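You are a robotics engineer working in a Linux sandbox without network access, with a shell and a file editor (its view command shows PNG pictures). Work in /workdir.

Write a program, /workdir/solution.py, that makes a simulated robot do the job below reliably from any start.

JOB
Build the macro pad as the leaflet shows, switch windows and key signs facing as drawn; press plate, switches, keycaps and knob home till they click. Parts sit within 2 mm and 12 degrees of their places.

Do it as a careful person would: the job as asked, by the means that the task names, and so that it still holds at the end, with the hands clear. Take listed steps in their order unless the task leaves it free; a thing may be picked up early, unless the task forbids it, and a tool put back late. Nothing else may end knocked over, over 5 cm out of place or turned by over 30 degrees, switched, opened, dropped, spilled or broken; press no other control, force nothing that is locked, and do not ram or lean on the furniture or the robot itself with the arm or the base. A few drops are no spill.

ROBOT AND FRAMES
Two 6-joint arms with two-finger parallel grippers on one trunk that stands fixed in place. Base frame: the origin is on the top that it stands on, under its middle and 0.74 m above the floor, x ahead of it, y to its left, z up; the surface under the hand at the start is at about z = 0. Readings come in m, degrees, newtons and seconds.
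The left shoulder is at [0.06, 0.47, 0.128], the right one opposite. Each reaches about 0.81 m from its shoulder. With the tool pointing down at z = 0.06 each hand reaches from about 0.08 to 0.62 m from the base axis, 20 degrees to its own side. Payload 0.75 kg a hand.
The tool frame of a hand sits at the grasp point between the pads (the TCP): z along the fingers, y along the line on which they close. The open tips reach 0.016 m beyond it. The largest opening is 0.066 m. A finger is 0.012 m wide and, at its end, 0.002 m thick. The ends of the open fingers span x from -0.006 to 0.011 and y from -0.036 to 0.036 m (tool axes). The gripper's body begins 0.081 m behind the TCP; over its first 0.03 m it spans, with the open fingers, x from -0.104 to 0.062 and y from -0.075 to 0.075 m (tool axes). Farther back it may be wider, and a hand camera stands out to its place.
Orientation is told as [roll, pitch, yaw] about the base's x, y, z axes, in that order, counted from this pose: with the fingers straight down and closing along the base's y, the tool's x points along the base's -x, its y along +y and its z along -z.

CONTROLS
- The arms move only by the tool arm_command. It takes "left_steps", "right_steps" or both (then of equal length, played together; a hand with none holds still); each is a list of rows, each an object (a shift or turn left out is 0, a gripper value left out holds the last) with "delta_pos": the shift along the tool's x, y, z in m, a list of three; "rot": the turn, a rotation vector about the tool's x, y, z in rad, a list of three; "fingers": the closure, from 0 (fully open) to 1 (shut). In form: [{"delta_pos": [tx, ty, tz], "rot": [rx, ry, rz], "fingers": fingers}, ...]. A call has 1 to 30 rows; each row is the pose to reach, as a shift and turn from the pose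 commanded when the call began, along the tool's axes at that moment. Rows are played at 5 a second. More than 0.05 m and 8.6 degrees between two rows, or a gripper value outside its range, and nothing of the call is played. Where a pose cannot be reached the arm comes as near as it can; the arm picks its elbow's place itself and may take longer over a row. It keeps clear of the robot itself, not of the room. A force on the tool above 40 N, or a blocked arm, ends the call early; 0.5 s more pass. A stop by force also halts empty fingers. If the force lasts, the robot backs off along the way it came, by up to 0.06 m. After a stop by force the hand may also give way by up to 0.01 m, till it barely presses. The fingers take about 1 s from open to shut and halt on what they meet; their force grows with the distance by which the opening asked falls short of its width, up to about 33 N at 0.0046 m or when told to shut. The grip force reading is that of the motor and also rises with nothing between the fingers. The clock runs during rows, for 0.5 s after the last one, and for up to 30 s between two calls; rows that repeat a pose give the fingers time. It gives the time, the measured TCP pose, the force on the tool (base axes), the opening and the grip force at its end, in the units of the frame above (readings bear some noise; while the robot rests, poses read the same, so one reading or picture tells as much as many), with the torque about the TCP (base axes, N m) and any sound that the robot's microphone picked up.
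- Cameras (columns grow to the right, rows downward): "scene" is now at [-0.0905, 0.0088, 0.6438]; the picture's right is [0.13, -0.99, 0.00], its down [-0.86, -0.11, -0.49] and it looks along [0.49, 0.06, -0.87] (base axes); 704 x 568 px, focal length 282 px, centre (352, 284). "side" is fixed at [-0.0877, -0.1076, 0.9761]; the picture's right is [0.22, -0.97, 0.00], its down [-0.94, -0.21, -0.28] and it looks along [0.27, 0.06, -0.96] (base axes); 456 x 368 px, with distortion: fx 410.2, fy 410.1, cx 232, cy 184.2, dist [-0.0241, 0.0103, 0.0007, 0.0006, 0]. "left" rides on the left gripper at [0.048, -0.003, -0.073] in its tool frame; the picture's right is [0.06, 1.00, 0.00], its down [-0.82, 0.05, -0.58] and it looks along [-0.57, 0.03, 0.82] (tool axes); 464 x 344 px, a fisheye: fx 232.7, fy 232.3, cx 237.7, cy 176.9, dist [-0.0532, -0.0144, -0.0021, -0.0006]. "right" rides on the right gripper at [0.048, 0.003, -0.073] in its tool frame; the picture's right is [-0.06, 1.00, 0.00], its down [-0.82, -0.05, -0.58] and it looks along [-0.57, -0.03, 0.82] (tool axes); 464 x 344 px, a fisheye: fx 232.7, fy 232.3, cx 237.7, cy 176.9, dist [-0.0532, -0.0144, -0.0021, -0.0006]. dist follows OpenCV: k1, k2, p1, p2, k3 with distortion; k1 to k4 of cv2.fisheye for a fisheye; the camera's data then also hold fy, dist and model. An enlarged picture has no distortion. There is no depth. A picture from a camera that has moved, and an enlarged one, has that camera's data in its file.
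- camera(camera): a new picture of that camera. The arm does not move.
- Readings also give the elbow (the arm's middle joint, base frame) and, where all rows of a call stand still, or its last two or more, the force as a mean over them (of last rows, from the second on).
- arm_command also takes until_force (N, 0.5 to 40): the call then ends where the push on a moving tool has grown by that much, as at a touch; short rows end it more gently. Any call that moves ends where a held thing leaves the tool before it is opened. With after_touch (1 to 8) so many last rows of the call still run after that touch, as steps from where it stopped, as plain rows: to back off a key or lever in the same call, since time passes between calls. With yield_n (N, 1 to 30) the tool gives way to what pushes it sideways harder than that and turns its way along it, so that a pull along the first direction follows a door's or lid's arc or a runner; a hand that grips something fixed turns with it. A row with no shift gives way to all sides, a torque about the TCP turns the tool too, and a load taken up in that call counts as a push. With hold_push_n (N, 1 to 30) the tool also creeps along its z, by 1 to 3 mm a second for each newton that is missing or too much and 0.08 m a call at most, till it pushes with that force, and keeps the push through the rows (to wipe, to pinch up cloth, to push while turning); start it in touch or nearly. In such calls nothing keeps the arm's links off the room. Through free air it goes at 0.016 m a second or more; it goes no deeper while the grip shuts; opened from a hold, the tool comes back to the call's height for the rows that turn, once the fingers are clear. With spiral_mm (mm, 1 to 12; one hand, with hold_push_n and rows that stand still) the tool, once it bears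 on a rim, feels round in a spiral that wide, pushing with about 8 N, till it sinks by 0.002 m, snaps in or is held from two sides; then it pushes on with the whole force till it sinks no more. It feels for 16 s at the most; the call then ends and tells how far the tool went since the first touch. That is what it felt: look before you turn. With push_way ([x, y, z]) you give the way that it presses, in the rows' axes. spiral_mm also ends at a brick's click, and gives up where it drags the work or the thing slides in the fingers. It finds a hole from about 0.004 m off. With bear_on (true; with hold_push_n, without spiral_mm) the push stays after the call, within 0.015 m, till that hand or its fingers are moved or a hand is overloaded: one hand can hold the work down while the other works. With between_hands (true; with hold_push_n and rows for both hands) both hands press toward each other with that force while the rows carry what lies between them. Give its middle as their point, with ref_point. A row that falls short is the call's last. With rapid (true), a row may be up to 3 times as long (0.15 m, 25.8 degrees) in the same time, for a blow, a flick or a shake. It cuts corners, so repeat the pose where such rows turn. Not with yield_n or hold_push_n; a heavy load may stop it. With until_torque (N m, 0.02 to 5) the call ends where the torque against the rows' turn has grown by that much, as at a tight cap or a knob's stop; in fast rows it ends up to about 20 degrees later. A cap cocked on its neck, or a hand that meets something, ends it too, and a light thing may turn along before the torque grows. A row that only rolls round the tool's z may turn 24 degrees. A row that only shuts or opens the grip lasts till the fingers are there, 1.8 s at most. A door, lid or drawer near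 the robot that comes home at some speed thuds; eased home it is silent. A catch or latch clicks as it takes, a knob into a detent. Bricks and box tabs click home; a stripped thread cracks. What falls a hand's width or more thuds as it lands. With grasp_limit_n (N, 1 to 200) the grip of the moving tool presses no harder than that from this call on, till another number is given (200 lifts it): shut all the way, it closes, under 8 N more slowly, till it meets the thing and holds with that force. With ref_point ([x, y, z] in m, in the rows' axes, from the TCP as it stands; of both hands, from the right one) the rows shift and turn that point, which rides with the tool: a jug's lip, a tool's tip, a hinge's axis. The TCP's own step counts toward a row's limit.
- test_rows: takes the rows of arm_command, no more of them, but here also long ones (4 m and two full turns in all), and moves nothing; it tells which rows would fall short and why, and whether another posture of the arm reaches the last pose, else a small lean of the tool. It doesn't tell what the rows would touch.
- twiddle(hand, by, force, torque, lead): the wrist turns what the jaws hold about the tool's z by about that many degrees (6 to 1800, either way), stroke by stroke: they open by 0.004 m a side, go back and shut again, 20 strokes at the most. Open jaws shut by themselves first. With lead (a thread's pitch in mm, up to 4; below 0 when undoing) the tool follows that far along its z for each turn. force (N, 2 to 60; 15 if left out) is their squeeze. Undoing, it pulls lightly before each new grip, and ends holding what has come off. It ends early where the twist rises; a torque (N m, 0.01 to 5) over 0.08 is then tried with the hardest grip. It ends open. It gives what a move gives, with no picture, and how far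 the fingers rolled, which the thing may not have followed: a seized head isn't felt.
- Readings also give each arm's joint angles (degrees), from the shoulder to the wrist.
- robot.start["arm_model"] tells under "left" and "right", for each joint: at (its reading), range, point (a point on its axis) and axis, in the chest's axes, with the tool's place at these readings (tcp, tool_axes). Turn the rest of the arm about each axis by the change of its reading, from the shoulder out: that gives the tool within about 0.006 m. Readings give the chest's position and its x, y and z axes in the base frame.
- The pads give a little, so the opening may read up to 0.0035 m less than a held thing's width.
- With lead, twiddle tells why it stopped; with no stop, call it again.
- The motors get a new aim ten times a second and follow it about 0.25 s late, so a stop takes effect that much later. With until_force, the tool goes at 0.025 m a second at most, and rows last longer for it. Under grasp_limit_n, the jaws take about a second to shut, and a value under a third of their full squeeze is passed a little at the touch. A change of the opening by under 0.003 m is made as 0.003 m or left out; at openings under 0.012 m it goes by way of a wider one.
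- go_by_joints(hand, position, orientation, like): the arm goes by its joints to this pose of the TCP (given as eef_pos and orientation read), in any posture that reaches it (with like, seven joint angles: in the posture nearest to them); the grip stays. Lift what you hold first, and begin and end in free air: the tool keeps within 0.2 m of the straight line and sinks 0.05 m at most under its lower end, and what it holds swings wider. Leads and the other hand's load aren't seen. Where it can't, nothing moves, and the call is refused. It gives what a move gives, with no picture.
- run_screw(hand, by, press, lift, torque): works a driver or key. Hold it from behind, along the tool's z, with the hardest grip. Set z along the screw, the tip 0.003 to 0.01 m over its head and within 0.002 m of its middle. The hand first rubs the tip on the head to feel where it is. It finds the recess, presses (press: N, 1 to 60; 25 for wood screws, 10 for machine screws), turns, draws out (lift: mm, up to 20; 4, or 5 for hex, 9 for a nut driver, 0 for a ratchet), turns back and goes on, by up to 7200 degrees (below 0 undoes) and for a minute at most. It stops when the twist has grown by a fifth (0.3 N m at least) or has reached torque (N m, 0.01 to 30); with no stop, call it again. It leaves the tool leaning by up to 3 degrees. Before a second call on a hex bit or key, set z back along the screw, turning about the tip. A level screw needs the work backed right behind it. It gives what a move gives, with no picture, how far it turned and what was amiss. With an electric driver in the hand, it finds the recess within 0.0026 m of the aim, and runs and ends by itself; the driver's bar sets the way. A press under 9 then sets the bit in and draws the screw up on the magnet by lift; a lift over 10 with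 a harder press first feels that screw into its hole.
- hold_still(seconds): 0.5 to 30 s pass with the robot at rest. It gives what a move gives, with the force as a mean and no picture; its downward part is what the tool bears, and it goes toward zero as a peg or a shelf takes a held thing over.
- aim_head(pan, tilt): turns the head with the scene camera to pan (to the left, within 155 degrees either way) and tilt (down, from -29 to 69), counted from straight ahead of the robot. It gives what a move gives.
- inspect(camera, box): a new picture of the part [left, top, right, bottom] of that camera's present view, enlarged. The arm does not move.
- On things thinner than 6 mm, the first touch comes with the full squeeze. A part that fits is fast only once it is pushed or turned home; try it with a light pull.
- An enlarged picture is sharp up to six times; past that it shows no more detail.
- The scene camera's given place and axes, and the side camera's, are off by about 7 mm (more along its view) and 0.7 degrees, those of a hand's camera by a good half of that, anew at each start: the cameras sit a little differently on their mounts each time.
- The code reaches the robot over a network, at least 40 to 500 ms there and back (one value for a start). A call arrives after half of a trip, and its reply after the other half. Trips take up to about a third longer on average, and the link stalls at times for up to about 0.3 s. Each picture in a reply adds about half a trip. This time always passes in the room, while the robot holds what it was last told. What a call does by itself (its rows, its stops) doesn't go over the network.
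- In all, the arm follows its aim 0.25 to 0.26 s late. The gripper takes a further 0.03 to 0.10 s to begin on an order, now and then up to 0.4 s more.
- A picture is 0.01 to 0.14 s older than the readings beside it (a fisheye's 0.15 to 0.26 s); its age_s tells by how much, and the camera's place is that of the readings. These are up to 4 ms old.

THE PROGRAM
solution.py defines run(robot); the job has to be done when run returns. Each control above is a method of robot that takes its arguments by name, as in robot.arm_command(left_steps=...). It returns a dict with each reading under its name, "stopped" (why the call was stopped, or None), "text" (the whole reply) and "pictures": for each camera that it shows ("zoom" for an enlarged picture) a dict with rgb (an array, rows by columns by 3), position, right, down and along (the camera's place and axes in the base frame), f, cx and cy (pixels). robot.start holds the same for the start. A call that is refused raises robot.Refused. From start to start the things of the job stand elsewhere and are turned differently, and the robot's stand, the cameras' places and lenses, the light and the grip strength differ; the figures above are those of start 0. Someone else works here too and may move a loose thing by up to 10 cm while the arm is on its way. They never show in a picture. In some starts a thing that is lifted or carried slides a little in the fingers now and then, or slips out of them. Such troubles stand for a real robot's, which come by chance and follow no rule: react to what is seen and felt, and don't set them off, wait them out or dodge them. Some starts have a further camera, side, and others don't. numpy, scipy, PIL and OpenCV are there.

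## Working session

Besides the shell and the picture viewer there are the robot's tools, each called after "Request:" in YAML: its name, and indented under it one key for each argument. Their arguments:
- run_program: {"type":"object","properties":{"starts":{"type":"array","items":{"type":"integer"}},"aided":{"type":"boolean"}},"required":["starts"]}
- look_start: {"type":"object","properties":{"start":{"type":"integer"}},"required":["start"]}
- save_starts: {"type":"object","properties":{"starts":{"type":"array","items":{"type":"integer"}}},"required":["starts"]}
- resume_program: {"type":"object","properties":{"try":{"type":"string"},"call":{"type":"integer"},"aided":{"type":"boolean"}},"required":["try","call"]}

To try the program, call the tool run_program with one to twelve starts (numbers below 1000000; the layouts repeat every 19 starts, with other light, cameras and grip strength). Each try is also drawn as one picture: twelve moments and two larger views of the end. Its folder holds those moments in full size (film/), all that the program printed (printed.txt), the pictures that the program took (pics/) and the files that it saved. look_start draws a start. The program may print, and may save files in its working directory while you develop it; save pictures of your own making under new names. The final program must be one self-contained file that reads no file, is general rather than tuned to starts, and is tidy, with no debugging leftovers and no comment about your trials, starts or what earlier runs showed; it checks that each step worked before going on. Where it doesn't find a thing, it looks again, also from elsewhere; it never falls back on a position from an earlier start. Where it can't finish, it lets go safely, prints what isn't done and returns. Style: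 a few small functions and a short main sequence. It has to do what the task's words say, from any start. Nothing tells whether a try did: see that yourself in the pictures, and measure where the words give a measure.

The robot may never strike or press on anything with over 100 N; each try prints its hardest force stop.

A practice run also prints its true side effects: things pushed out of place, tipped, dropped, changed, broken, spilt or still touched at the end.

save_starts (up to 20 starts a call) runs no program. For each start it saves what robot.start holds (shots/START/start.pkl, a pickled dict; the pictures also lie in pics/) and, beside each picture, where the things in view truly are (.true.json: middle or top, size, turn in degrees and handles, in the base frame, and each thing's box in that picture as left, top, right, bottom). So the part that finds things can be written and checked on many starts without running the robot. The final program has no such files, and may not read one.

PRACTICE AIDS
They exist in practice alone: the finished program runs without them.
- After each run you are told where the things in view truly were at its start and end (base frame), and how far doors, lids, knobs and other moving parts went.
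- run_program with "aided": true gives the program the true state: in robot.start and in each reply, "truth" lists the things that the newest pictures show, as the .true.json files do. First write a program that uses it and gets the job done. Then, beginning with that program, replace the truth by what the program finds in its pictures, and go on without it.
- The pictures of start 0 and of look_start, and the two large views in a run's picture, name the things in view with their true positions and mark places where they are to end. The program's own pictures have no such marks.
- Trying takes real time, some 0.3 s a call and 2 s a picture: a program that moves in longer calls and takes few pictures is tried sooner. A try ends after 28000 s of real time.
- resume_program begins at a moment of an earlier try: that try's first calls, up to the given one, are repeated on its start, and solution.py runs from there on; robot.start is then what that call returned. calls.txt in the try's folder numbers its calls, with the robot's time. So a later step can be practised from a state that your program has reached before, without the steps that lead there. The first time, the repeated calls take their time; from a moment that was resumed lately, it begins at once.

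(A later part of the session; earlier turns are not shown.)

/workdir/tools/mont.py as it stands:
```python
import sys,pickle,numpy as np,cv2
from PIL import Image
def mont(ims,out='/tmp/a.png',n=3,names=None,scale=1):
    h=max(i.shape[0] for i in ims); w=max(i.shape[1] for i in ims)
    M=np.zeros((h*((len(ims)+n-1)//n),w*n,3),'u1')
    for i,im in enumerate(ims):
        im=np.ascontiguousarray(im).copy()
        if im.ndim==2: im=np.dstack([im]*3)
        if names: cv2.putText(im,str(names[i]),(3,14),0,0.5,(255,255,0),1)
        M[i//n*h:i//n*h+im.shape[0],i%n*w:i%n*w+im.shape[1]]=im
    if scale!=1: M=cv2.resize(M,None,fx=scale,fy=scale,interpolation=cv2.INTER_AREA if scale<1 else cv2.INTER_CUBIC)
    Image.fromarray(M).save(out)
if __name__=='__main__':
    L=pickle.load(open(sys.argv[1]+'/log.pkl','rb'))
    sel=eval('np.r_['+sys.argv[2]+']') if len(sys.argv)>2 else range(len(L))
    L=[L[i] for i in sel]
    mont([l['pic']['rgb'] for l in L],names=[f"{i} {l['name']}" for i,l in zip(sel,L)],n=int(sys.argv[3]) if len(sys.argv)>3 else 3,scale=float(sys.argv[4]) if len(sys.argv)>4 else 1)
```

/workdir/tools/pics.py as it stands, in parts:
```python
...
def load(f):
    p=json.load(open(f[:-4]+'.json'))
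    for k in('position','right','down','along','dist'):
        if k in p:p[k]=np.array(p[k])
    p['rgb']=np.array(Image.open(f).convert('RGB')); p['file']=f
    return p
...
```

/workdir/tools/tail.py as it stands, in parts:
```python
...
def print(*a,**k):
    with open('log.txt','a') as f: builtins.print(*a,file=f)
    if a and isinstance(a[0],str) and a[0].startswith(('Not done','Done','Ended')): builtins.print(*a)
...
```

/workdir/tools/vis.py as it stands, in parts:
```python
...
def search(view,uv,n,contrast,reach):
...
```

```bash
cd /workdir; ls runs | tail -14; cat tools/sum.py; cat /tmp/v2.py; cat /tmp/t1.py; cat /tmp/g1.py; cat tools/dev.py | head -60
```

```text
031_start33
033_start31
034_start38
034_start39
034_start40
034_start41
034_start42
034_start43
034_start44
034_start47
034_start48
034_start52
034_start53
034_start54
import sys,glob,re,numpy as np
from collections import defaultdict
S=defaultdict(list)
for d in sorted(glob.glob('/workdir/runs/%03d_*'%int(sys.argv[1]))):
    try: L=open(d+'/log.txt').read().split('\n')
    except OSError: print(d,'no log'); continue
    ev=[]; step=0; name=''; n=defaultdict(int); heard=False
    for l in L:
        w=l.split()
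        if l.startswith('=== step'): step=int(w[2]); name=l.split('attempt')[0].split()[-1]; call=w[-1]; name='white' if 'white' in l else name
        elif re.match(r'^(\w+ )?(board|plate|switch|cap|knob): ',l): ev.append(f'{step}:{l.split(": ",1)[1][:60]}@{last}')
        elif w and w[0] in('STOP','REFUSED') and 'sank and bears' not in l: ev.append(f'{step}:{w[0]}@{w[1]} '+re.sub(r'.*hand\): ','',l)[:50].strip())
        elif w and w[0]=='HEARD':
            if 'snap' not in l: ev.append(f'{step}:{" ".join(w[2:])}@{w[1]}')
            else: heard=True
        elif l.startswith('survey'): n['survey']+=1
        elif len(w)>2 and w[0].isdigit():
            last=w[0]
            if heard: S['click '+name].append(w[1]+(w[2] if w[1]=='press' else '')); heard=False
            if w[1] in('set','spiral','blocked'): n[w[1]]+=1
            if w[2]=='scan': n['scan']+=1
            m=re.search(r'\] (?:off (\S+) )?(-?\d\.\d\d)',l)
            if w[1] in('held','again','pad','seated') and m:
                S[w[1]+' '+name].append(float(m[2]))
                if m[1]: S['off '+name].append(float(m[1]))
        elif w and w[0]=='settled': S['settle'].append(int(w[1]))
    print(d.split('start')[1],[l for l in L if l.startswith(('Done','Not done','Ended'))] or 'CRASH step %d'%step,dict(n))
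    for e in ev[:int(sys.argv[2]) if len(sys.argv)>2 else 8]: print('     ',e)
    if len(ev)>8: print('      ...',len(ev))
if len(sys.argv)>3: sys.exit()
for k in sorted(S):
    v=S[k]
    if isinstance(v[0],str): print(k,{x:v.count(x) for x in sorted(set(v))})
    else: print(k,len(v),np.percentile(v,[0,5,50,95,100]).round(2))
import sys,glob,cv2
sys.path.insert(0,'/workdir/tools')
from mont import mont
ims=[];names=[]
for a in sys.argv[3:]:
    r,s,*ns=a.split(':')
    for n in ns:
        for f in sorted(glob.glob('/workdir/runs/%03d_start%s/v%04d*.jpg'%(int(r),s,int(n)))): ims.append(cv2.resize(cv2.imread(f)[...,::-1],(464,464))); names.append(' '*30+s)
mont(ims,n=int(sys.argv[1]),scale=float(sys.argv[2]),names=names)
import sys; sys.path.insert(0,'/workdir')
import os; os.chdir('/tmp')
from solution import *
import builtins; print=builtins.print
class R:
    Refused=Exception
B=restore(R(),'031_start23',1025)
print(twist(B.arms[0].base))
for arm in B.arms:
  print(arm.hand,arm.q,arm.tip[:3,3])
  for yaw in range(0,360,45):
    T=back(hand_at((230,-128,-23),yaw,0),45)
    print(arm.hand,yaw,arm.can(T),clearance([T,raised(T)],66,B.standing,15),arm.joints(T),arm.joints(arm.clear(T)))
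import re,sys,glob,numpy as np
np.set_printoptions(precision=2,suppress=True,linewidth=170)
vec=lambda l:np.array(re.search(r'\[(.*?)\]',l)[1].split(),float)
R={}
for d in sorted(glob.glob('/workdir/runs/%03d_start*'%int(sys.argv[1]))):
    try: L=open(d+'/log.txt').read().split('\n')
    except OSError: continue
    miss=None
    for l in L:
        w=l.split()
        if l.startswith('=== step'): name=l.split('attempt')[0].split()[-1]
        elif len(w)>2 and w[1]=='again': ag=vec(l); t=int(w[-1][1:])
        elif len(w)>2 and w[1]=='grip': lean=int(w[-1])
        elif w and w[0]=='miss' and l.count('[')==2: miss=vec(l)
        elif miss is not None and len(w)>2 and w[1] in('held','bad'):
            h=vec(l) if w[1]=='held' else np.full(6,np.nan); op=float(re.search(r' w (\S+)',l)[1])
            R.setdefault(name,[]).append([int(d[-2:]),int(w[0]),t,lean,ag[2],miss[2],*h[:3],op]); miss=None
for k in sys.argv[2:]:
    A=np.array(R[k]); print(k,'start call tilt lean again_dz miss_z held_xyz opening'); print(A[np.argsort(A[:,5])].round(1))
import sys,pickle,time,glob; sys.path.insert(0,'/workdir/tools')
for f in sorted(glob.glob('/workdir/src/*.py')): exec(compile(open(f).read(),f,'exec'))
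from pics import pic, load, mont
from PIL import Image
np.set_printoptions(precision=2,suppress=True,linewidth=170)
def draw(view,model,T,others=(),s=2,crop=230,more=()):
    im=cv2.resize((255*np.clip(view.soft@np.linalg.inv(OPPONENT),0,1)**1.4).astype('u1'),None,fx=s,fy=s,interpolation=cv2.INTER_CUBIC)
    for m,t,col in [*[(m,t,(255,0,255)) for m,t in more],(model,T,(0,255,0))]:
        Q,n,c=view.outline(m,t,[o for o in others if o[0] is not m]); uv=view.pixels(carry(t,Q))
        for u in uv:
            u=np.round((u+.5)*s-.5).astype(int); im[max(u[1],0):u[1]+2,max(u[0],0):u[0]+2]=col
    if crop:
        c=np.clip((view.pixels(carry(T,model.middle))*s).astype(int),0,(view.size*s).astype(int)); r=crop
        im=cv2.copyMakeBorder(im,r,r,r,r,0)[c[1]:c[1]+2*r,c[0]:c[0]+2*r]
    return im
def tune(build,par,data,free,deltas=(.3,.15,.07),**kw):
    """data: list of [view,key,T,others]"""
    def score(p,keep=False):
        tot=0; Ms={}
        for i,d in enumerate(data):
            if d[1] not in Ms: Ms[d[1]]=build(d[1],p)
            T,q=d[0].fit(Ms[d[1]],d[2],d[3] if len(d)>3 else (),reaches=(.5,),**kw); tot+=q
            if keep:d[2]=T
        return tot/len(data)
    for dl in deltas:
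        score(par,True); best=score(par)
        for k in free:
            for s in(1,-1):
                moved=False
                for _ in range(5):
                    p=dict(par); p[k]=round(p[k]+s*dl,2); q=score(p)
                    if q>best+1e-4: best=q; par.update(p); moved=True
                    else: break
                if moved: break
        print(dl,round(best,3),{k:par[k] for k in free},flush=True)
    score(par,True)
from sv import survey as _sv
def bench(n):
    """mosaic view in the pad frame, truth in the pad frame, log"""
    p,t,L=_sv(n); v=View(p,inv(pickle.load(open('/workdir/tools/J.pkl','rb'))[n]))
    c=np.array([x for x in t if 'plate' in x['name']][0]['centre'])*1000-[60,195,0]
    pad=shift(c[0],c[1],29.5)@turn(-90*Z)
    for x in t: x['p']=carry(inv(pad),1000*np.array(x['centre']))
    return v,t,L,pad
@lru_cache(None)
def _shots(d):
    calls=[int(l.split()[0]) for l in open(d+'/calls.txt') if l.split()[3] in('inspect','camera')]
    fs=sorted((f for f in glob.glob(d+'/pics/*.png') if not f.split('/')[-1].startswith('000_')),key=lambda f:int(f.split('/')[-1].split('_')[0]))
    return dict(zip(calls[::-1],fs[::-1]))
def shot(d,n): return load(_shots(d)[n])
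def looks(d):
    N=pickle.load(open(d+'/notes.pkl','rb')); S=pickle.load(open(sorted(glob.glob(d+'/state*.pkl'))[0],'rb'))
    fixed=list(zip((GROUND,LEAFLET,STAND),S['_fixed']))
    for n,x in N.items():
        x['n']=n; x['dir']=d; x['fixed']=fixed; x['S']=S
        x['own']=[(fingers(round(x['opening'])),x['tip'])]+([(MODELS[x['held'][0]],x['tip']@x['held'][1])] if x['held'] else [])
    return list(N.values())
def viewof(x): return View(shot(x['dir'],x['n']),x['pose'])
def true_parts(x,truth=None):
    """truth in the pad frame; needs the plate still on its rests in the first note"""
```

```bash
cd /workdir; d=$(ls -d runs/034_start47*); head -c 9000 $d/log.txt
```

```text
jig [287.15  63.27  34.92   0.25   0.81 -89.69] 0.7365420134350619
survey plate 0.74 [-194.   58.]; board 0.81 [ 53. -85.]; teal cap 0.83 [260. -52.]; orange cap 0.83 [ 188. -220.]; green cap 0.82 [170. -57.]; yellow cap 0.80 [153. -99.]; red switch 0.76 [121. 168.]; purple cap 0.76 [131. -28.]; red switch 0.74 [277. 130.]; blue switch 0.74 [80. 55.]; blue switch 0.73 [ -4. 126.]; red switch 0.73 [ 50. 149.]; blue switch 0.67 [-161.  138.]; pink cap 0.58 [-56. -57.]; red cap 0.57 [300. -40.]; white cap 0.47 [ 127. -152.]; blue switch 0.46 [111.  14.]; knob 0.34 [276. -99.]; knob 0.32 [202. 145.]; knob 0.32 [-242. -100.]; white cap 0.31 [-82. 135.]; knob 0.31 [121.  39.]; white cap 0.31 [-212.  -98.]; white cap 0.31 [-264.  -98.];
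    fingers [ 3.09  3.88 -1.94] 0.74
    jig [ 5.21  5.05 -6.23  1.96 -0.58 -2.72] 0.78
    jig [ 2.19 -0.53 -2.05  0.99 -0.4   0.45] 0.81
    jig [-2.05 -0.96  2.27  0.19  0.83  0.57] 0.79
    jig [ 0.42 -0.17  0.23 -0.56 -0.39 -0.61] 0.81
    jig [ 0.7   1.15  0.58  0.02 -0.12  0.29] 0.78
    jig [-1.27  0.69 -0.43  0.34  0.47  0.16] 0.82
    fingers [-5.87  0.13 -0.7 ] 0.97
    jig [15.22  1.61 -3.24 -0.52  0.62  0.71] 0.76
    jig [-0.54 -0.3   0.21 -0.18  0.38 -0.66] 0.77
    jig [-1.35  1.46 -0.91  0.74 -0.18 -0.2 ] 0.79
    jig [-0.69  1.06  0.63  0.62  0.88  0.76] 0.77
    jig [ 0.67 -3.96 -0.41 -0.44 -0.35 -0.56] 0.76
    jig [ 2.05  2.24  1.01 -0.25 -0.86  0.46] 0.80
== checkpoint 41 built 0 cpu 76
=== step 0 board attempt 0 call 41
    44 left scan [ 53. -85. -10.] board 0.73 [ 51. -84.  -8.] t1;
    44 grip 7 left lean 1 in part 0
    48 again [-0.28  2.47 -4.67  5.9  -0.38 -0.3 ] 0.71 t6
    48 grip 2 left lean 6 in part 0
      settled 2 [-0.71 -0.13 -1.52  0.34 -0.13  0.35]
    miss [-0.59  0.07 -0.18] [ 0.2 -1.5  2.1]
    58 held [-0.08 -2.82  4.15 -5.81  0.35  0.42] 0.75 w 5.6
    64 pad [-1.03  0.67 -0.08 -0.06] 0.46
    67 held [-0.15 -0.4   0.03  0.94 -0.54 -0.28] 0.86 w 5.6
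      settled 5 [-0.52  0.16 -0.34  0.19 -0.16  0.14]
    78 reach tip [ 7.87 14.93  5.01] F [-1.8  4.2 -0.5] w 5.6 t 137 stopped in row 4 (left hand): F; the commanded pos
    part off [-2.   -0.67  4.01  0.06  0.22 -0.11]
    79 spiral tip [ 8.34 15.02  0.85] F [-1.5  2.7 10.5] w 5.6 t 155  the left tool went since the first touch: [-0.0002, 0.0003, -0.0005]
    part off [-1.39 -0.49 -0.6   0.88 -1.06 -0.12]
    80 push tip [ 8.34 14.99  0.76] F [-0.5  2.9 13.8] w 5.6 t 158 
    part off [-1.42 -0.51 -0.66  0.78 -1.06 -0.22]
    84 pad [1.08 0.04 2.03 0.02] 0.67
    84 seated [-2.31  0.    0.5   0.42 -1.46 -0.39] off 3.4 0.78 clicks 0
== checkpoint 84 built 1 cpu 89
=== step 1 plate attempt 0 call 84
    89 left scan [-194.   58.   -9.] plate 0.74 [-195.   62.  -11.] t2;
    89 grip 8 left lean 2 in part 0
    93 again [-0.96  0.18 -6.22 -1.56 -1.13 -0.27] 0.81 t0
    93 grip 38 left lean 0 in part 0
      settled 1 [-0.66 -0.19  0.12 -0.1  -0.07 -0.11]
    miss [ 0.6   0.63 -0.12] [1.2 0.1 3.2]
    100 held [ 0.09  0.09  5.31 -0.59 -0.13  0.08] 0.84 w 49.0
    106 pad [-1.85  5.81 -1.48 -0.23] 0.69
    109 held [ 0.02 -0.03 -0.01  0.14  0.08  0.  ] 0.86 w 49.0
      settled 6 [ 0.43  0.51 -0.22 -0.18 -0.17 -0.25]
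    122 reach tip [-0.44  1.59  7.44] F [ 0.7 -1.9  0.4] w 49.0 t 216 stopped in row 3 (left hand): F; the commanded pos
    part off [ 0.48  1.52 16.14  0.38 -0.27  0.36]
    125 pad [ -1.   -15.72  -1.16   0.34] 0.73
    128 held [ 0.    0.09  0.04  0.6  -0.04  0.01] 0.87 w 49.0
      settled 9 [ 0.14  0.65 -0.16 -0.24 -0.09 -0.05]
    147 reach tip [-0.76  0.44  7.92] F [ 0.2  0.5 -0.8] w 49.0 t 239 stopped in row 2 (left hand): F; the commanded pos
    part off [ 0.17  0.55 16.65  0.45 -0.28  0.25]
    150 pad [ 1.03  9.02  1.22 -0.2 ] 0.70
    153 held [-0.03 -0.    0.04 -1.17  0.04  0.05] 0.86 w 49.0
      settled 7 [-0.24  0.07 -0.19 -0.17 -0.23 -0.08]
    168 reach tip [-0.25  0.15 -7.65] F [-0.1  0.   1.2] w 49.0 t 261 stopped in row 5 (left hand): F; the commanded pos
    part off [ 0.66  0.12  1.12  0.07 -0.13 -0.22]
    169 push tip [-0.93 -0.18 -8.76] F [ 2.9 -4.5 13.5] w 49.0 t 263 
    part off [-0.19 -0.28  0.03  0.59 -1.22 -0.02]
    173 pad [-0.63 -0.17  2.52  0.03] 0.62
    173 seated [ 0.67 -0.38  3.17  1.19  0.24 -0.07] off 4.1 0.83 clicks 0
      settled 1 [-0.47 -0.26 -0.89 -0.05 -0.17  0.12]
    178 touch tip [-6.97 10.25 -1.11] F [0.3 0.3 2.4] w 0.0 t 273 stopped in row 3 (left hand): F; the commanded pos
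    179 press 14 tip [-7.37  9.95 -2.01] F [ 2.3 -6.1 15.2] w 0.0 t 275 
   HEARD 180 heard: snap
    180 press 21 tip [-7.12 10.24 -2.62] F [ 3.7 -5.6 24.1] w 0.0 t 278 
== checkpoint 181 built 2 cpu 121
=== step 2 red switch attempt 0 call 181
    190 right scan [277. 130. -10.] red switch 0.79 [279. 125. -10.] t2;
    190 grip 49 right lean 13 in part 12
    197 again [-0.05  0.51  0.89  0.78 -1.68  0.16] 0.83 t1
    197 grip 45 right lean 11 in part 12
      settled 1 [-0.38  0.52 -0.79 -0.19 -0.05 -0.06]
    miss [ 0.53  0.6  -0.17] [0.4 0.8 2.5]
    204 held [-0.15 -0.21  0.87 13.27  1.18  0.3 ] 0.90 w 14.0
    204 set down [ -0.   80.  -11.4   0.    0.  -90. ] tilt 0
    212 landed tip [ -1.    80.93 -12.27] F [-1.2 -2.8 -1.8] w 14.0 t 322 stopped in row 4 (right hand): F; the commanded po
    miss [ 0.2  -0.99 -1.78]
    224 left scan [ -0.  80. -10.] red switch 0.87 [ -1.  78. -10.] t1; blue switch 0.72 [ -3. 121. -10.] t1;
    224 grip 4 left lean 1 in part 0
    227 again [-2.77  0.84  0.05  2.21  0.97 -0.37] 0.98 t1
    227 grip 1 left lean 1 in part 0
      settled 1 [ 0.23  0.36  0.01 -0.19  0.33  0.13]
    miss [-1.08  0.04  0.78] [-1.   0.9 -0.5]
    235 held [-0.02 -0.25  0.2  -0.49 -0.74  0.12] 0.78 w 14.3
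    241 held [-0.01 -0.01  0.19  0.93 -0.01  0.06] 0.74 w 14.3
    242 pad [-0.11 -0.88 -2.44 -0.24] 0.69
      settled 1 [-0.05  0.11 -0.46  0.31  0.18 -0.1 ]
    245 reach tip [-62.59  -7.44   1.8 ] F [-0.6  1.   0.5] w 14.3 t 365 stopped in row 4 (left hand): F; the commanded pos
    part off [-0.68  1.18  4.06  0.11  0.1   0.  ]
    246 spiral tip [-62.75  -9.92  -2.2 ] F [ 4.6 -6.7 11.6] w 14.3 t 382  the left tool went since the first touch: [-0.0027, -0.0001, -0.0037]
    part off [-0.86 -1.34  0.04  1.34 -0.66  0.59]
    247 push tip [-62.91  -9.99  -2.15] F [ 5.1 -7.1 14. ] w 14.3 t 385 
    part off [-1.04 -1.41  0.09  1.24 -1.17  0.49]
    251 pad [-1.24 -0.15  3.24 -0.04] 0.57
    251 seated [-0.2   0.26  0.17  1.77  0.48  0.25] off 0.7 0.78 clicks 0
      settled 1 [-0.12 -0.03 -0.15 -0.12  0.01  0.1 ]
    256 touch tip [-61.58  -9.17   7.08] F [1.  0.  2.3] w 0.0 t 393 
   HEARD 257 heard: snap
    257 press 14 tip [-61.36  -8.94   5.89] F [ 1.4 -1.2 17.8] w 0.0 t 396 
== checkpoint 258 built 3 cpu 141
=== step 3 red switch attempt 0 call 258
    264 left scan [ 50. 149. -20.] red switch 0.62 [ 52. 146. -20.] t5;
    264 grip 87 left lean 7 in part 12
    267 again [-3.12  0.7   0.65  2.7   0.93 -0.05] 0.77 t2
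    267 grip 39 left lean 4 in part 6
      settled 6 [-0.79 -0.5   1.6   0.14  0.1   0.06]
    280 blocked tip [ 52.57 149.24 -12.41] F [-5.6  4.8 -1.9] w 23.8 t 425 stopped in row 4 (left hand): F; the commanded pos
red switch: something is in the fingers' way
=== step 3 red switch attempt 1 call 280
    284 left scan [ 53. 149. -20.] red switch 0.63 [ 52. 146. -20.] t3;
    284 grip 126 left lean 11 in part 12
    291 again [-1.92  2.21 -2.43  2.65  1.94 -0.48] 0.80 t1
    291 grip 46 left lean 6 in part 6
    296 again [-2.96  0.41 -0.26  0.42 -0.18 -0.23] 0.85 t1
    296 grip 43 left lean 6 in part 6
      settled 1 [-0.12 -0.39  1.8   0.1   0.2   0.02]
    miss [ 1.89 -2.44  3.7 ] [-5.6  7.3  0.2]
    304 held [-0.03  0.1   0.96  0.17  0.46 -0.03] 0.85 w 14.3
    309 held [ 0.02 -0.27  0.44  0.44 -0.14 -0.21] 0.68 w 14.3
    310 pad [-0.11  0.03 -3.24  0.14] 0.67
      settled 1 [-0.14 -0.34 -0.77  0.25  0.21  0.03]
    313 reach tip [-43.02  -9.05  -1.3 ] F [ 0.8 -1.8  1.9] w 14.3 t 470 stopped in row 4 (left hand): F; the commanded pos
    part off [-0.22  1.49  4.8   0.09  0.16 -0.12]
    314 spiral tip [-44.52  -9.71  -1.56] F [ 2.6 -1.8 11.1] w 14.3 t 488  the left tool went since the first touch: [-0.0006, 0.0014, 0.0]
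    part off [-1.81  0.82  4.55  0.2  -0.74 -0.9 ]
    316 held [ 0.04  0.04 -0.14 -0.24 -0.15 -0.09] 0.64 w 14.3
    317 pad [-0.26 -1.14 -2.57 -0.48] 0.68
      settled 4 [ 0.44 -0.3  -0.12  0.22 -0.06  0.02]
    326 reach tip [-44.1  -11.18   0.39] F [-0.2  1.3  0. ] w 14.3 t 498 stopped in row 4 (left hand): F; the commanded pos
    part off [-1.26 -0.6   6.36 -0.15  0.18  0.1 ]
    327 spiral tip [-44.2   -5.88   0.35] F [-2.3 -2.4 14.4] w 14.3 t 515  the left tool went since the first touch: [0.0058, 0.0001, 0.0]
    part off [-1.45  4.76  6.31 -0.66 -1.13 -1.81]
    329 held [-0.03  0.12 -0.18  0.53 -0.54  0.27] 0.69 w 14.3
    330 pad [-0.45  0.63 -1.41 -0.03] 0.66
      settled 2 [-0.09 -0.21 -1.06  0.09  0.03  0.07]
    335 reach tip [-43.17 -10.42   1.26] F [ 0.5  1.1 -0.1] w 14.3 t 522 stopped in r
```

```bash
cd /workdir; d=runs/034_start47; sed -n '96,112p;122,126p' $d/calls.txt | cut -c1-150; ls $d/pics | head -5; cat $d/pics/$(ls $d/pics | grep json | sed -n 30p); for s in runs/034_start*; do python3 - $s <<'E'
import sys,numpy as np
L=[l.split() for l in open(sys.argv[1]+'/calls.txt')]
t=np.array([float(l[1]) for l in L if l[0].isdigit()]); k=[l[3] for l in L if l[0].isdigit()]
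d=np.diff(t); 
print(sys.argv[1],'inspect dt',np.percentile([d[i-1] for i in range(1,len(k)) if k[i]=='inspect'],[0,10,50]).round(2),'gbj',np.percentile([d[i-1] for i in range(1,len(k)) if k[i]=='go_by_joints'],[0,10,50]).round(2))
E
done
```

```text
96 187.1 s arm_command
97 187.9 s go_by_joints
98 189.6 s arm_command
99 190.4 s go_by_joints
100 190.5 s inspect
101 194.8 s go_by_joints
102 196.2 s go_by_joints
103 197.1 s go_by_joints
104 197.9 s go_by_joints
105 198.9 s go_by_joints
106 198.9 s inspect
107 200.3 s go_by_joints
108 201.1 s go_by_joints
109 201.2 s inspect
110 206.2 s go_by_joints
111 207.0 s go_by_joints
112 207.8 s go_by_joints
122 216.3 s arm_command
123 217.1 s go_by_joints
124 218.1 s go_by_joints
125 218.1 s inspect
126 219.3 s go_by_joints
000_left.json
000_left.png
000_right.json
000_right.png
000_scene.json
{"position": [0.251, 0.0348, 0.1312], "right": [-0.0714, 0.9973, -0.0181], "down": [0.7419, 0.0652, 0.6673], "along": [0.6667, 0.0342, -0.7446], "f": 152.3, "cx": 137.3, "cy": 326.4, "age_s": 0.254}runs/034_start38 inspect dt [0.  0.  0.1] gbj [0.8 0.8 1. ]
runs/034_start39 inspect dt [0.4 0.5 0.5] gbj [1.2 1.2 1.3]
runs/034_start40 inspect dt [0.1 0.2 0.2] gbj [0.8 0.9 1.2]
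runs/034_start41 inspect dt [0.3 0.3 0.4] gbj [1.  1.1 1.5]
runs/034_start42 inspect dt [0.1 0.1 0.2] gbj [0.8 0.9 1. ]
runs/034_start43 inspect dt [0.1 0.1 0.2] gbj [0.8 0.8 0.9]
runs/034_start44 inspect dt [0.3 0.3 0.3] gbj [1.  1.  1.1]
runs/034_start47 inspect dt [0.  0.  0.1] gbj [0.7 0.8 0.8]
runs/034_start48 inspect dt [0.1 0.2 0.2] gbj [0.8 0.9 1. ]
runs/034_start52 inspect dt [0.1 0.2 0.2] gbj [0.9 0.9 1. ]
runs/034_start53 inspect dt [0.1 0.1 0.2] gbj [0.8 0.9 1. ]
runs/034_start54 inspect dt [0.2 0.2 0.3] gbj [0.9 0.9 1. ]
```

```bash
cd /workdir; for s in runs/034_start*; do python3 - $s <<'E'
import sys,re,numpy as np,json,glob
d=sys.argv[1]
C=[l.split() for l in open(d+'/calls.txt')]
t=np.array([float(l[1]) for l in C if l[0].isdigit()]); k=[l[3] for l in C if l[0].isdigit()]
dt=np.diff(t); lat=np.mean([dt[i-1] for i in range(1,len(k)) if k[i]=='inspect' and k[i-1]=='go_by_joints'])
L=open(d+'/log.txt').read().split('\n'); up=[];dn=[];ag=[];he=[]
vec=lambda l:np.array(re.search(r'\[(.*?)\]',l)[1].split(),float)
for i,l in enumerate(L):
    w=l.split()
    if len(w)>2 and w[1]=='pad':
        (up if 'seated' in L[i+1] else dn).append(vec(l)[2])
    if len(w)>2 and w[1]=='held' and 'miss' in L[i-1]: he.append(vec(l)[2])
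age=[json.load(open(f)).get('age_s',0) for f in glob.glob(d+'/pics/*zoom.json')]
print(d[-2:],'gap %.2f'%lat,'age %.2f'%np.median(age),'pad z after up %.2f after down %.2f'%(np.median(up),np.median(dn)),'sd %.2f %.2f'%(np.std(up),np.std(dn)),'held dz %.2f'%np.median(he))
E
done
```

```text
38 gap 0.09 age 0.20 pad z after up 0.87 after down 0.84 sd 1.20 0.54 held dz 0.88
39 gap 0.54 age 0.19 pad z after up -0.55 after down 0.89 sd 0.52 0.68 held dz -0.70
40 gap 0.20 age 0.20 pad z after up -0.14 after down 0.32 sd 0.33 0.73 held dz 0.09
41 gap 0.37 age 0.17 pad z after up -0.66 after down 0.61 sd 0.44 0.93 held dz -0.85
42 gap 0.15 age 0.23 pad z after up 0.06 after down 0.05 sd 0.41 0.75 held dz 0.08
43 gap 0.14 age 0.22 pad z after up 0.40 after down -0.23 sd 0.84 1.10 held dz 0.06
44 gap 0.33 age 0.23 pad z after up -0.43 after down 0.47 sd 0.40 0.52 held dz -0.58
47 gap 0.07 age 0.24 pad z after up 3.24 after down -0.08 sd 0.80 1.44 held dz 2.56
48 gap 0.19 age 0.20 pad z after up -0.21 after down 0.19 sd 0.57 1.16 held dz -0.26
52 gap 0.20 age 0.19 pad z after up -0.39 after down 0.46 sd 0.38 0.67 held dz -0.47
53 gap 0.17 age 0.18 pad z after up -0.40 after down 0.33 sd 0.56 0.95 held dz -0.17
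54 gap 0.25 age 0.22 pad z after up -0.40 after down 0.62 sd 0.28 0.54 held dz -0.38
```

```bash
cd /workdir; python3 tools/sum.py 34 14 x | cut -c1-170
```

```text
38 ['Not done: the red switch could not be fitted. Still to be fitted: red switch, blue switch, white cap, green cap, teal cap, purple cap, red cap, yellow cap, orange ca
      0:it is not in its seat@76
      4:it cannot be gripped where it lies@268
      4:it cannot be gripped where it lies@283
      4:it cannot be gripped where it lies@298
      4:it cannot be gripped where it lies@313
      4:it cannot be gripped where it lies@334
      4:it cannot be gripped where it lies@345
      4:something is in the fingers' way@507
      5:it cannot be gripped where it lies@576
      5:it cannot be gripped where it lies@591
      5:it cannot be gripped where it lies@606
      5:it cannot be gripped where it lies@621
      5:it cannot be gripped where it lies@632
      5:it cannot be gripped where it lies@675
      ... 16
39 ['Done 19 calls 1211 cpu 391'] {'survey': 1, 'scan': 28, 'spiral': 6, 'set': 6}
      5:the fingers do not close on it@315
      9:it is not where it was seen@511
      9:the fingers do not close on it@559
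      12:it is too far off for this hand to press@788
      16:STOP@1015 the force on the tool passed its limit at 41 N (th
      16:it has not clicked@1015
      17:REFUSED@1082 REFUSED 1082 go_by_joints it found no way there
      17:STOP@1149 the force on the tool passed its limit at 42 N (th
      17:it has not clicked@1149
      ... 9
40 ['Not done: the red switch could not be fitted. Still to be fitted: red switch, blue switch, white cap, green cap, teal cap, purple cap, red cap, yellow cap, orange ca
      3:it is not where it was seen@194
      4:it cannot be gripped where it lies@302
      4:it is not where it was seen@322
      4:it cannot be gripped where it lies@344
      4:it cannot be gripped where it lies@360
      4:it cannot be gripped where it lies@380
      4:it cannot be gripped where it lies@400
      4:it cannot be gripped where it lies@416
      4:something is in the fingers' way@432
      ... 9
41 ['Ended 15 calls 2604 cpu 1743'] {'survey': 5, 'scan': 302, 'spiral': 4, 'set': 4}
      5:REFUSED@343 REFUSED 343 go_by_joints it found no way there;
      15:REFUSED@1327 REFUSED 1327 go_by_joints it found no way there
      15:REFUSED@1356 REFUSED 1356 go_by_joints it found no way there
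      15:REFUSED@1364 REFUSED 1364 go_by_joints it found no way there
      15:REFUSED@1374 REFUSED 1374 go_by_joints it found no way there
      15:REFUSED@1392 REFUSED 1392 go_by_joints it found no way there
      15:REFUSED@1397 REFUSED 1397 go_by_joints it found no way there
      15:it is nowhere within reach@1398
      15:REFUSED@1928 REFUSED 1928 go_by_joints it found no way there
      15:REFUSED@1969 REFUSED 1969 go_by_joints it found no way there
      15:REFUSED@1971 REFUSED 1971 go_by_joints it found no way there
      15:REFUSED@1977 REFUSED 1977 go_by_joints it found no way there
      15:REFUSED@1987 REFUSED 1987 go_by_joints it found no way there
      15:REFUSED@2005 REFUSED 2005 go_by_joints it found no way there
      ... 17
42 ['Done 19 calls 1597 cpu 754'] {'survey': 7, 'scan': 51, 'set': 13, 'spiral': 4, 'blocked': 2}
      3:it is not where it was seen@171
      5:it is not where it was seen@358
      7:it is not where it was seen@554
      8:the hand does not get there@708
      9:REFUSED@817 REFUSED 817 go_by_joints it found no way there;
      9:REFUSED@818 REFUSED 818 go_by_joints it found no way there;
      9:REFUSED@819 REFUSED 819 go_by_joints it found no way there;
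      9:REFUSED@820 REFUSED 820 go_by_joints it found no way there;
      9:it is not where it was seen@860
      11:STOP@1115 the force on the tool passed its limit at 43 N (th
      12:the hand does not get there@1145
      12:REFUSED@1159 REFUSED 1159 go_by_joints it found no way there
      12:REFUSED@1160 REFUSED 1160 go_by_joints it found no way there
      12:REFUSED@1161 REFUSED 1161 go_by_joints it found no way there
      ... 19
43 ['Done 19 calls 1513 cpu 627'] {'survey': 5, 'scan': 39, 'set': 10, 'spiral': 7}
      3:the hand does not get there@182
      4:it is not in its seat@310
      5:it does not go in@455
      7:the hand does not get there@605
      8:REFUSED@752 REFUSED 752 go_by_joints it found no way there;
      10:STOP@1068 the force on the tool passed its limit at 43 N (th
      10:it has not clicked@1068
      11:STOP@1130 the force on the tool passed its limit at 41 N (th
      11:it has not clicked@1130
      ... 9
44 ['Done 19 calls 1349 cpu 440'] {'survey': 4, 'scan': 27, 'spiral': 7, 'set': 6}
      4:REFUSED@277 REFUSED 277 go_by_joints it found no way there;
      12:the hand does not get there@866
      14:it is too far off for this hand to press@999
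      16:STOP@1133 the force on the tool passed its limit at 42 N (th
      16:it has not clicked@1133
      18:REFUSED@1221 REFUSED 1221 go_by_joints it found no way there
      18:REFUSED@1222 REFUSED 1222 go_by_joints it found no way there
      18:REFUSED@1223 REFUSED 1223 go_by_joints it found no way there
      18:REFUSED@1224 REFUSED 1224 go_by_joints it found no way there
      ... 9
47 ['Not done: the red switch could not be fitted. Still to be fitted: red switch, blue switch, white cap, green cap, teal cap, purple cap, red cap, yellow cap, orange ca
      3:something is in the fingers' way@280
      3:it does not go in@357
      3:it does not go in@459
      3:it does not go in@572
      3:it does not go in@697
      4:it cannot be gripped where it lies@802
      4:it is not seen in the fingers@881
      5:it cannot be gripped where it lies@1007
      5:there is no free spot for it@1039
      5:there is no free spot for it@1039
      5:there is no free spot for it@1039
      5:there is no free spot for it@1039
      5:there is no free spot for it@1039
      5:there is no free spot for it@1039
      ... 15
48 ['Done 19 calls 1287 cpu 464'] {'survey': 2, 'scan': 29, 'spiral': 8, 'set': 5}
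      3:it does not go in@262
      10:STOP@701 the held thing left the tool
      10:stopped (right hand): the held thing left the tool; the comm@696
      12:STOP@896 the force on the tool passed its limit at 41 N (th
      12:it has not clicked@896
      15:STOP@1020 the held thing left the tool
      15:stopped (right hand): the held thing left the tool; the comm@1019
52 ['Done 19 calls 1940 cpu 718'] {'survey': 5, 'scan': 82, 'spiral': 11, 'set': 12, 'blocked': 1}
      3:it does not go in@289
      4:it is too far off for this hand to press@402
      7:something is in the fingers' way@551
      7:the hand does not get there@593
      9:REFUSED@797 REFUSED 797 go_by_joints it found no way there;
      9:REFUSED@798 REFUSED 798 go_by_joints it found no way there;
      9:REFUSED@799 REFUSED 799 go_by_joints it found no way there;
      9:REFUSED@800 REFUSED 800 go_by_joints it found no way there;
      9:it is not where it was seen@842
      9:the hand does not get there@859
      10:it is not where it was seen@1023
      10:it is not where it was seen@1079
      10:REFUSED@1123 REFUSED 1123 go_by_joints it found no way there
      10:REFUSED@1124 REFUSED 1124 go_by_joints it found no way there
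      ... 25
53 ['Done 19 calls 1510 cpu 528'] {'survey': 1, 'scan': 42, 'spiral': 2, 'set': 14}
      4:STOP@269 the held thing left the tool
      4:stopped (left hand): the held thing left the tool; the comma@268
      16:it has shifted in the fingers@1109
      16:STOP@1143 the held thing left the tool
      16:stopped (left hand): the held thing left the tool; the comma@1140
      16:REFUSED@1187 REFUSED 1187 go_by_joints it found no way there
      16:REFUSED@1188 REFUSED 1188 go_by_joints it found no way there
      16:REFUSED@1189 REFUSED 1189 go_by_joints it found no way there
      16:REFUSED@1190 REFUSED 1190 go_by_joints it found no way there
      16:REFUSED@1193 REFUSED 1193 go_by_joints it found no way there
      17:STOP@1351 the held thing left the tool
      17:stopped (right hand): the held thing left the tool; the comm@1349
      ... 12
54 ['Done 19 calls 1504 cpu 405'] {'survey': 2, 'scan': 27, 'set': 5, 'spiral': 8, 'blocked': 1}
      0:the hand does not get there@65
      1:STOP@183 the held thing left the tool
      1:stopped (left hand): the held thing left the tool; the comma@168
      4:it is too far off for this hand to press@356
      8:the fingers do not close on it@639
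      12:it is too far off for this hand to press@1012
      18:something is in the fingers' way@1413
      18:the hand does not get there@1426
```

```bash
cd /workdir; d=runs/034_start41; grep -n "yellow" $d/log.txt | cut -c1-260 | head -20; grep -n "=== step 15" $d/log.txt; awk '/=== step 15/{f=1} f' $d/log.txt | cut -c1-200 | head -40
```

```text
372:=== step 15 yellow cap attempt 0 call 789
424:    1115 right scan [  70. -210.  -24.] yellow cap 0.83 [  73. -246.  -24.] t0;
438:    1208 right scan [  70. -280.  -24.] yellow cap 0.74 [  73. -247.  -24.] t1;
475:yellow cap: it is nowhere within reach
476:=== step 15 yellow cap attempt 1 call 1398
477:    1404 right scan [  73. -247.  -24.] yellow cap 0.92 [  73. -248.  -24.] t1;
478:    1410 right scan [  73. -247.  -24.] yellow cap 0.94 [  74. -246.  -24.] t1;
529:    1726 right scan [  70. -210.  -24.] yellow cap 0.82 [  74. -247.  -24.] t0;
543:    1820 right scan [  70. -280.  -24.] yellow cap 0.83 [  73. -246.  -24.] t1;
581:yellow cap: it is nowhere within reach
582:=== step 15 yellow cap attempt 2 call 2011
583:    2018 right scan [  73. -246.  -24.] yellow cap 0.94 [  74. -246.  -24.] t1;
584:    2020 right scan [  73. -246.  -24.] yellow cap 0.94 [  74. -246.  -24.] t1;
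636:    2345 right scan [  70. -210.  -24.] yellow cap 0.82 [  74. -247.  -24.] t0;
650:    2440 right scan [  70. -280.  -24.] yellow cap 0.84 [  73. -246.  -24.] t1;
372:=== step 15 yellow cap attempt 0 call 789
476:=== step 15 yellow cap attempt 1 call 1398
582:=== step 15 yellow cap attempt 2 call 2011
=== step 15 yellow cap attempt 0 call 789
survey orange cap 0.77 [-36. -97.]; pink cap 0.56 [  9. -79.]; knob 0.40 [154. 213.]; knob 0.37 [257.  94.]; knob 0.36 [-276.  -98.]; knob 0.34 [275. -98.]; knob 0.32 [78. 97.]; knob 0.31 [-248.   46.
    806 right scan [154. 213. -20.]
    812 right scan [257.  94.  -5.]
    821 left scan [-276.  -98.  -10.]
    829 right scan [275. -98. -10.] knob 0.35 [279. -96. -10.] t90;
    835 right scan [ 78.  97. -10.] knob 0.47 [ 77. 101. -12.] t0;
    843 left scan [-248.   46.  -10.]
    847 left scan [-252.  -88.  -10.]
    852 left scan [-247.   68.  -10.]
    857 left scan [-148.  -48.   -4.]
    861 left scan [-249.  207.  -20.] knob 0.40 [-260.  205.  -20.] t90; knob 0.34 [-275.  226.  -20.] t90;
    866 left scan [-142.   67.  -10.]
    870 left scan [-221.  -99.  -10.]
    874 left scan [-237.  -33.   -4.]
    882 right scan [273. 111.  -5.]
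    890 left scan [-144.   45.  -10.]
    894 left scan [-238.  -48.   -4.] knob 0.36 [-223.  -91.  -10.] t90;
    898 left scan [-279.  112.  -10.]
    904 left scan [-259.  117.  -10.]
    909 left scan [-150. -197.  -20.]
    914 left scan [0. 0. 6.]
    917 left scan [-70.   0.   6.]
    920 left scan [  0. -70. -14.] orange cap 0.79 [-37. -97. -14.] t1; pink cap 0.73 [  8. -79. -14.] t2;
    924 left scan [  0.  70. -14.]
    932 right scan [70.  0.  6.]
    940 left scan [-70. -70. -14.] orange cap 0.80 [-37. -96. -14.] t2;
    945 left scan [-70.  70. -14.]
    950 left scan [ 70. -70. -14.]
    959 right scan [ 70.  70. -14.] knob 0.61 [ 76. 102. -12.] t0;
    967 left scan [-140.    0.  -14.]
    972 left scan [   0. -140.  -24.]
    978 left scan [  0. 140. -24.]
    986 right scan [140.   0. -14.]
    994 left scan [-140.  -70.  -14.]
    999 left scan [-140.   70.  -14.]
    1005 left scan [ -70. -140.  -24.]
    1011 left scan [-70. 140. -24.]
    1017 left scan [  70. -140.  -24.]
    1026 right scan [ 70. 140. -24.] knob 0.77 [ 78. 102. -12.] t0;
```

```bash
cd /workdir; ls runs/034_start41 | grep -v "^v" | head -30; python3 /tmp/v2.py 3 1 34:41:1115:1404:1410; ls shots/3/pics shots/3 2>/dev/null | head -20
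```

```text
calls.txt
end.png
film
film.png
log.txt
notes.pkl
pics
printed.txt
solution.py
state0041.pkl
state0074.pkl
state0125.pkl
state0171.pkl
state0215.pkl
state0281.pkl
state0409.pkl
state0458.pkl
state0493.pkl
state0539.pkl
state0580.pkl
state0622.pkl
state0669.pkl
state0713.pkl
state0747.pkl
state0789.pkl
state2604.pkl
shots/3:
pics
start.pkl

shots/3/pics:
000_left.json
000_left.png
000_left.true.json
000_right.json
000_right.png
000_right.true.json
000_scene.json
000_scene.png
000_scene.true.json
000_side.json
000_side.png
000_side.true.json
```

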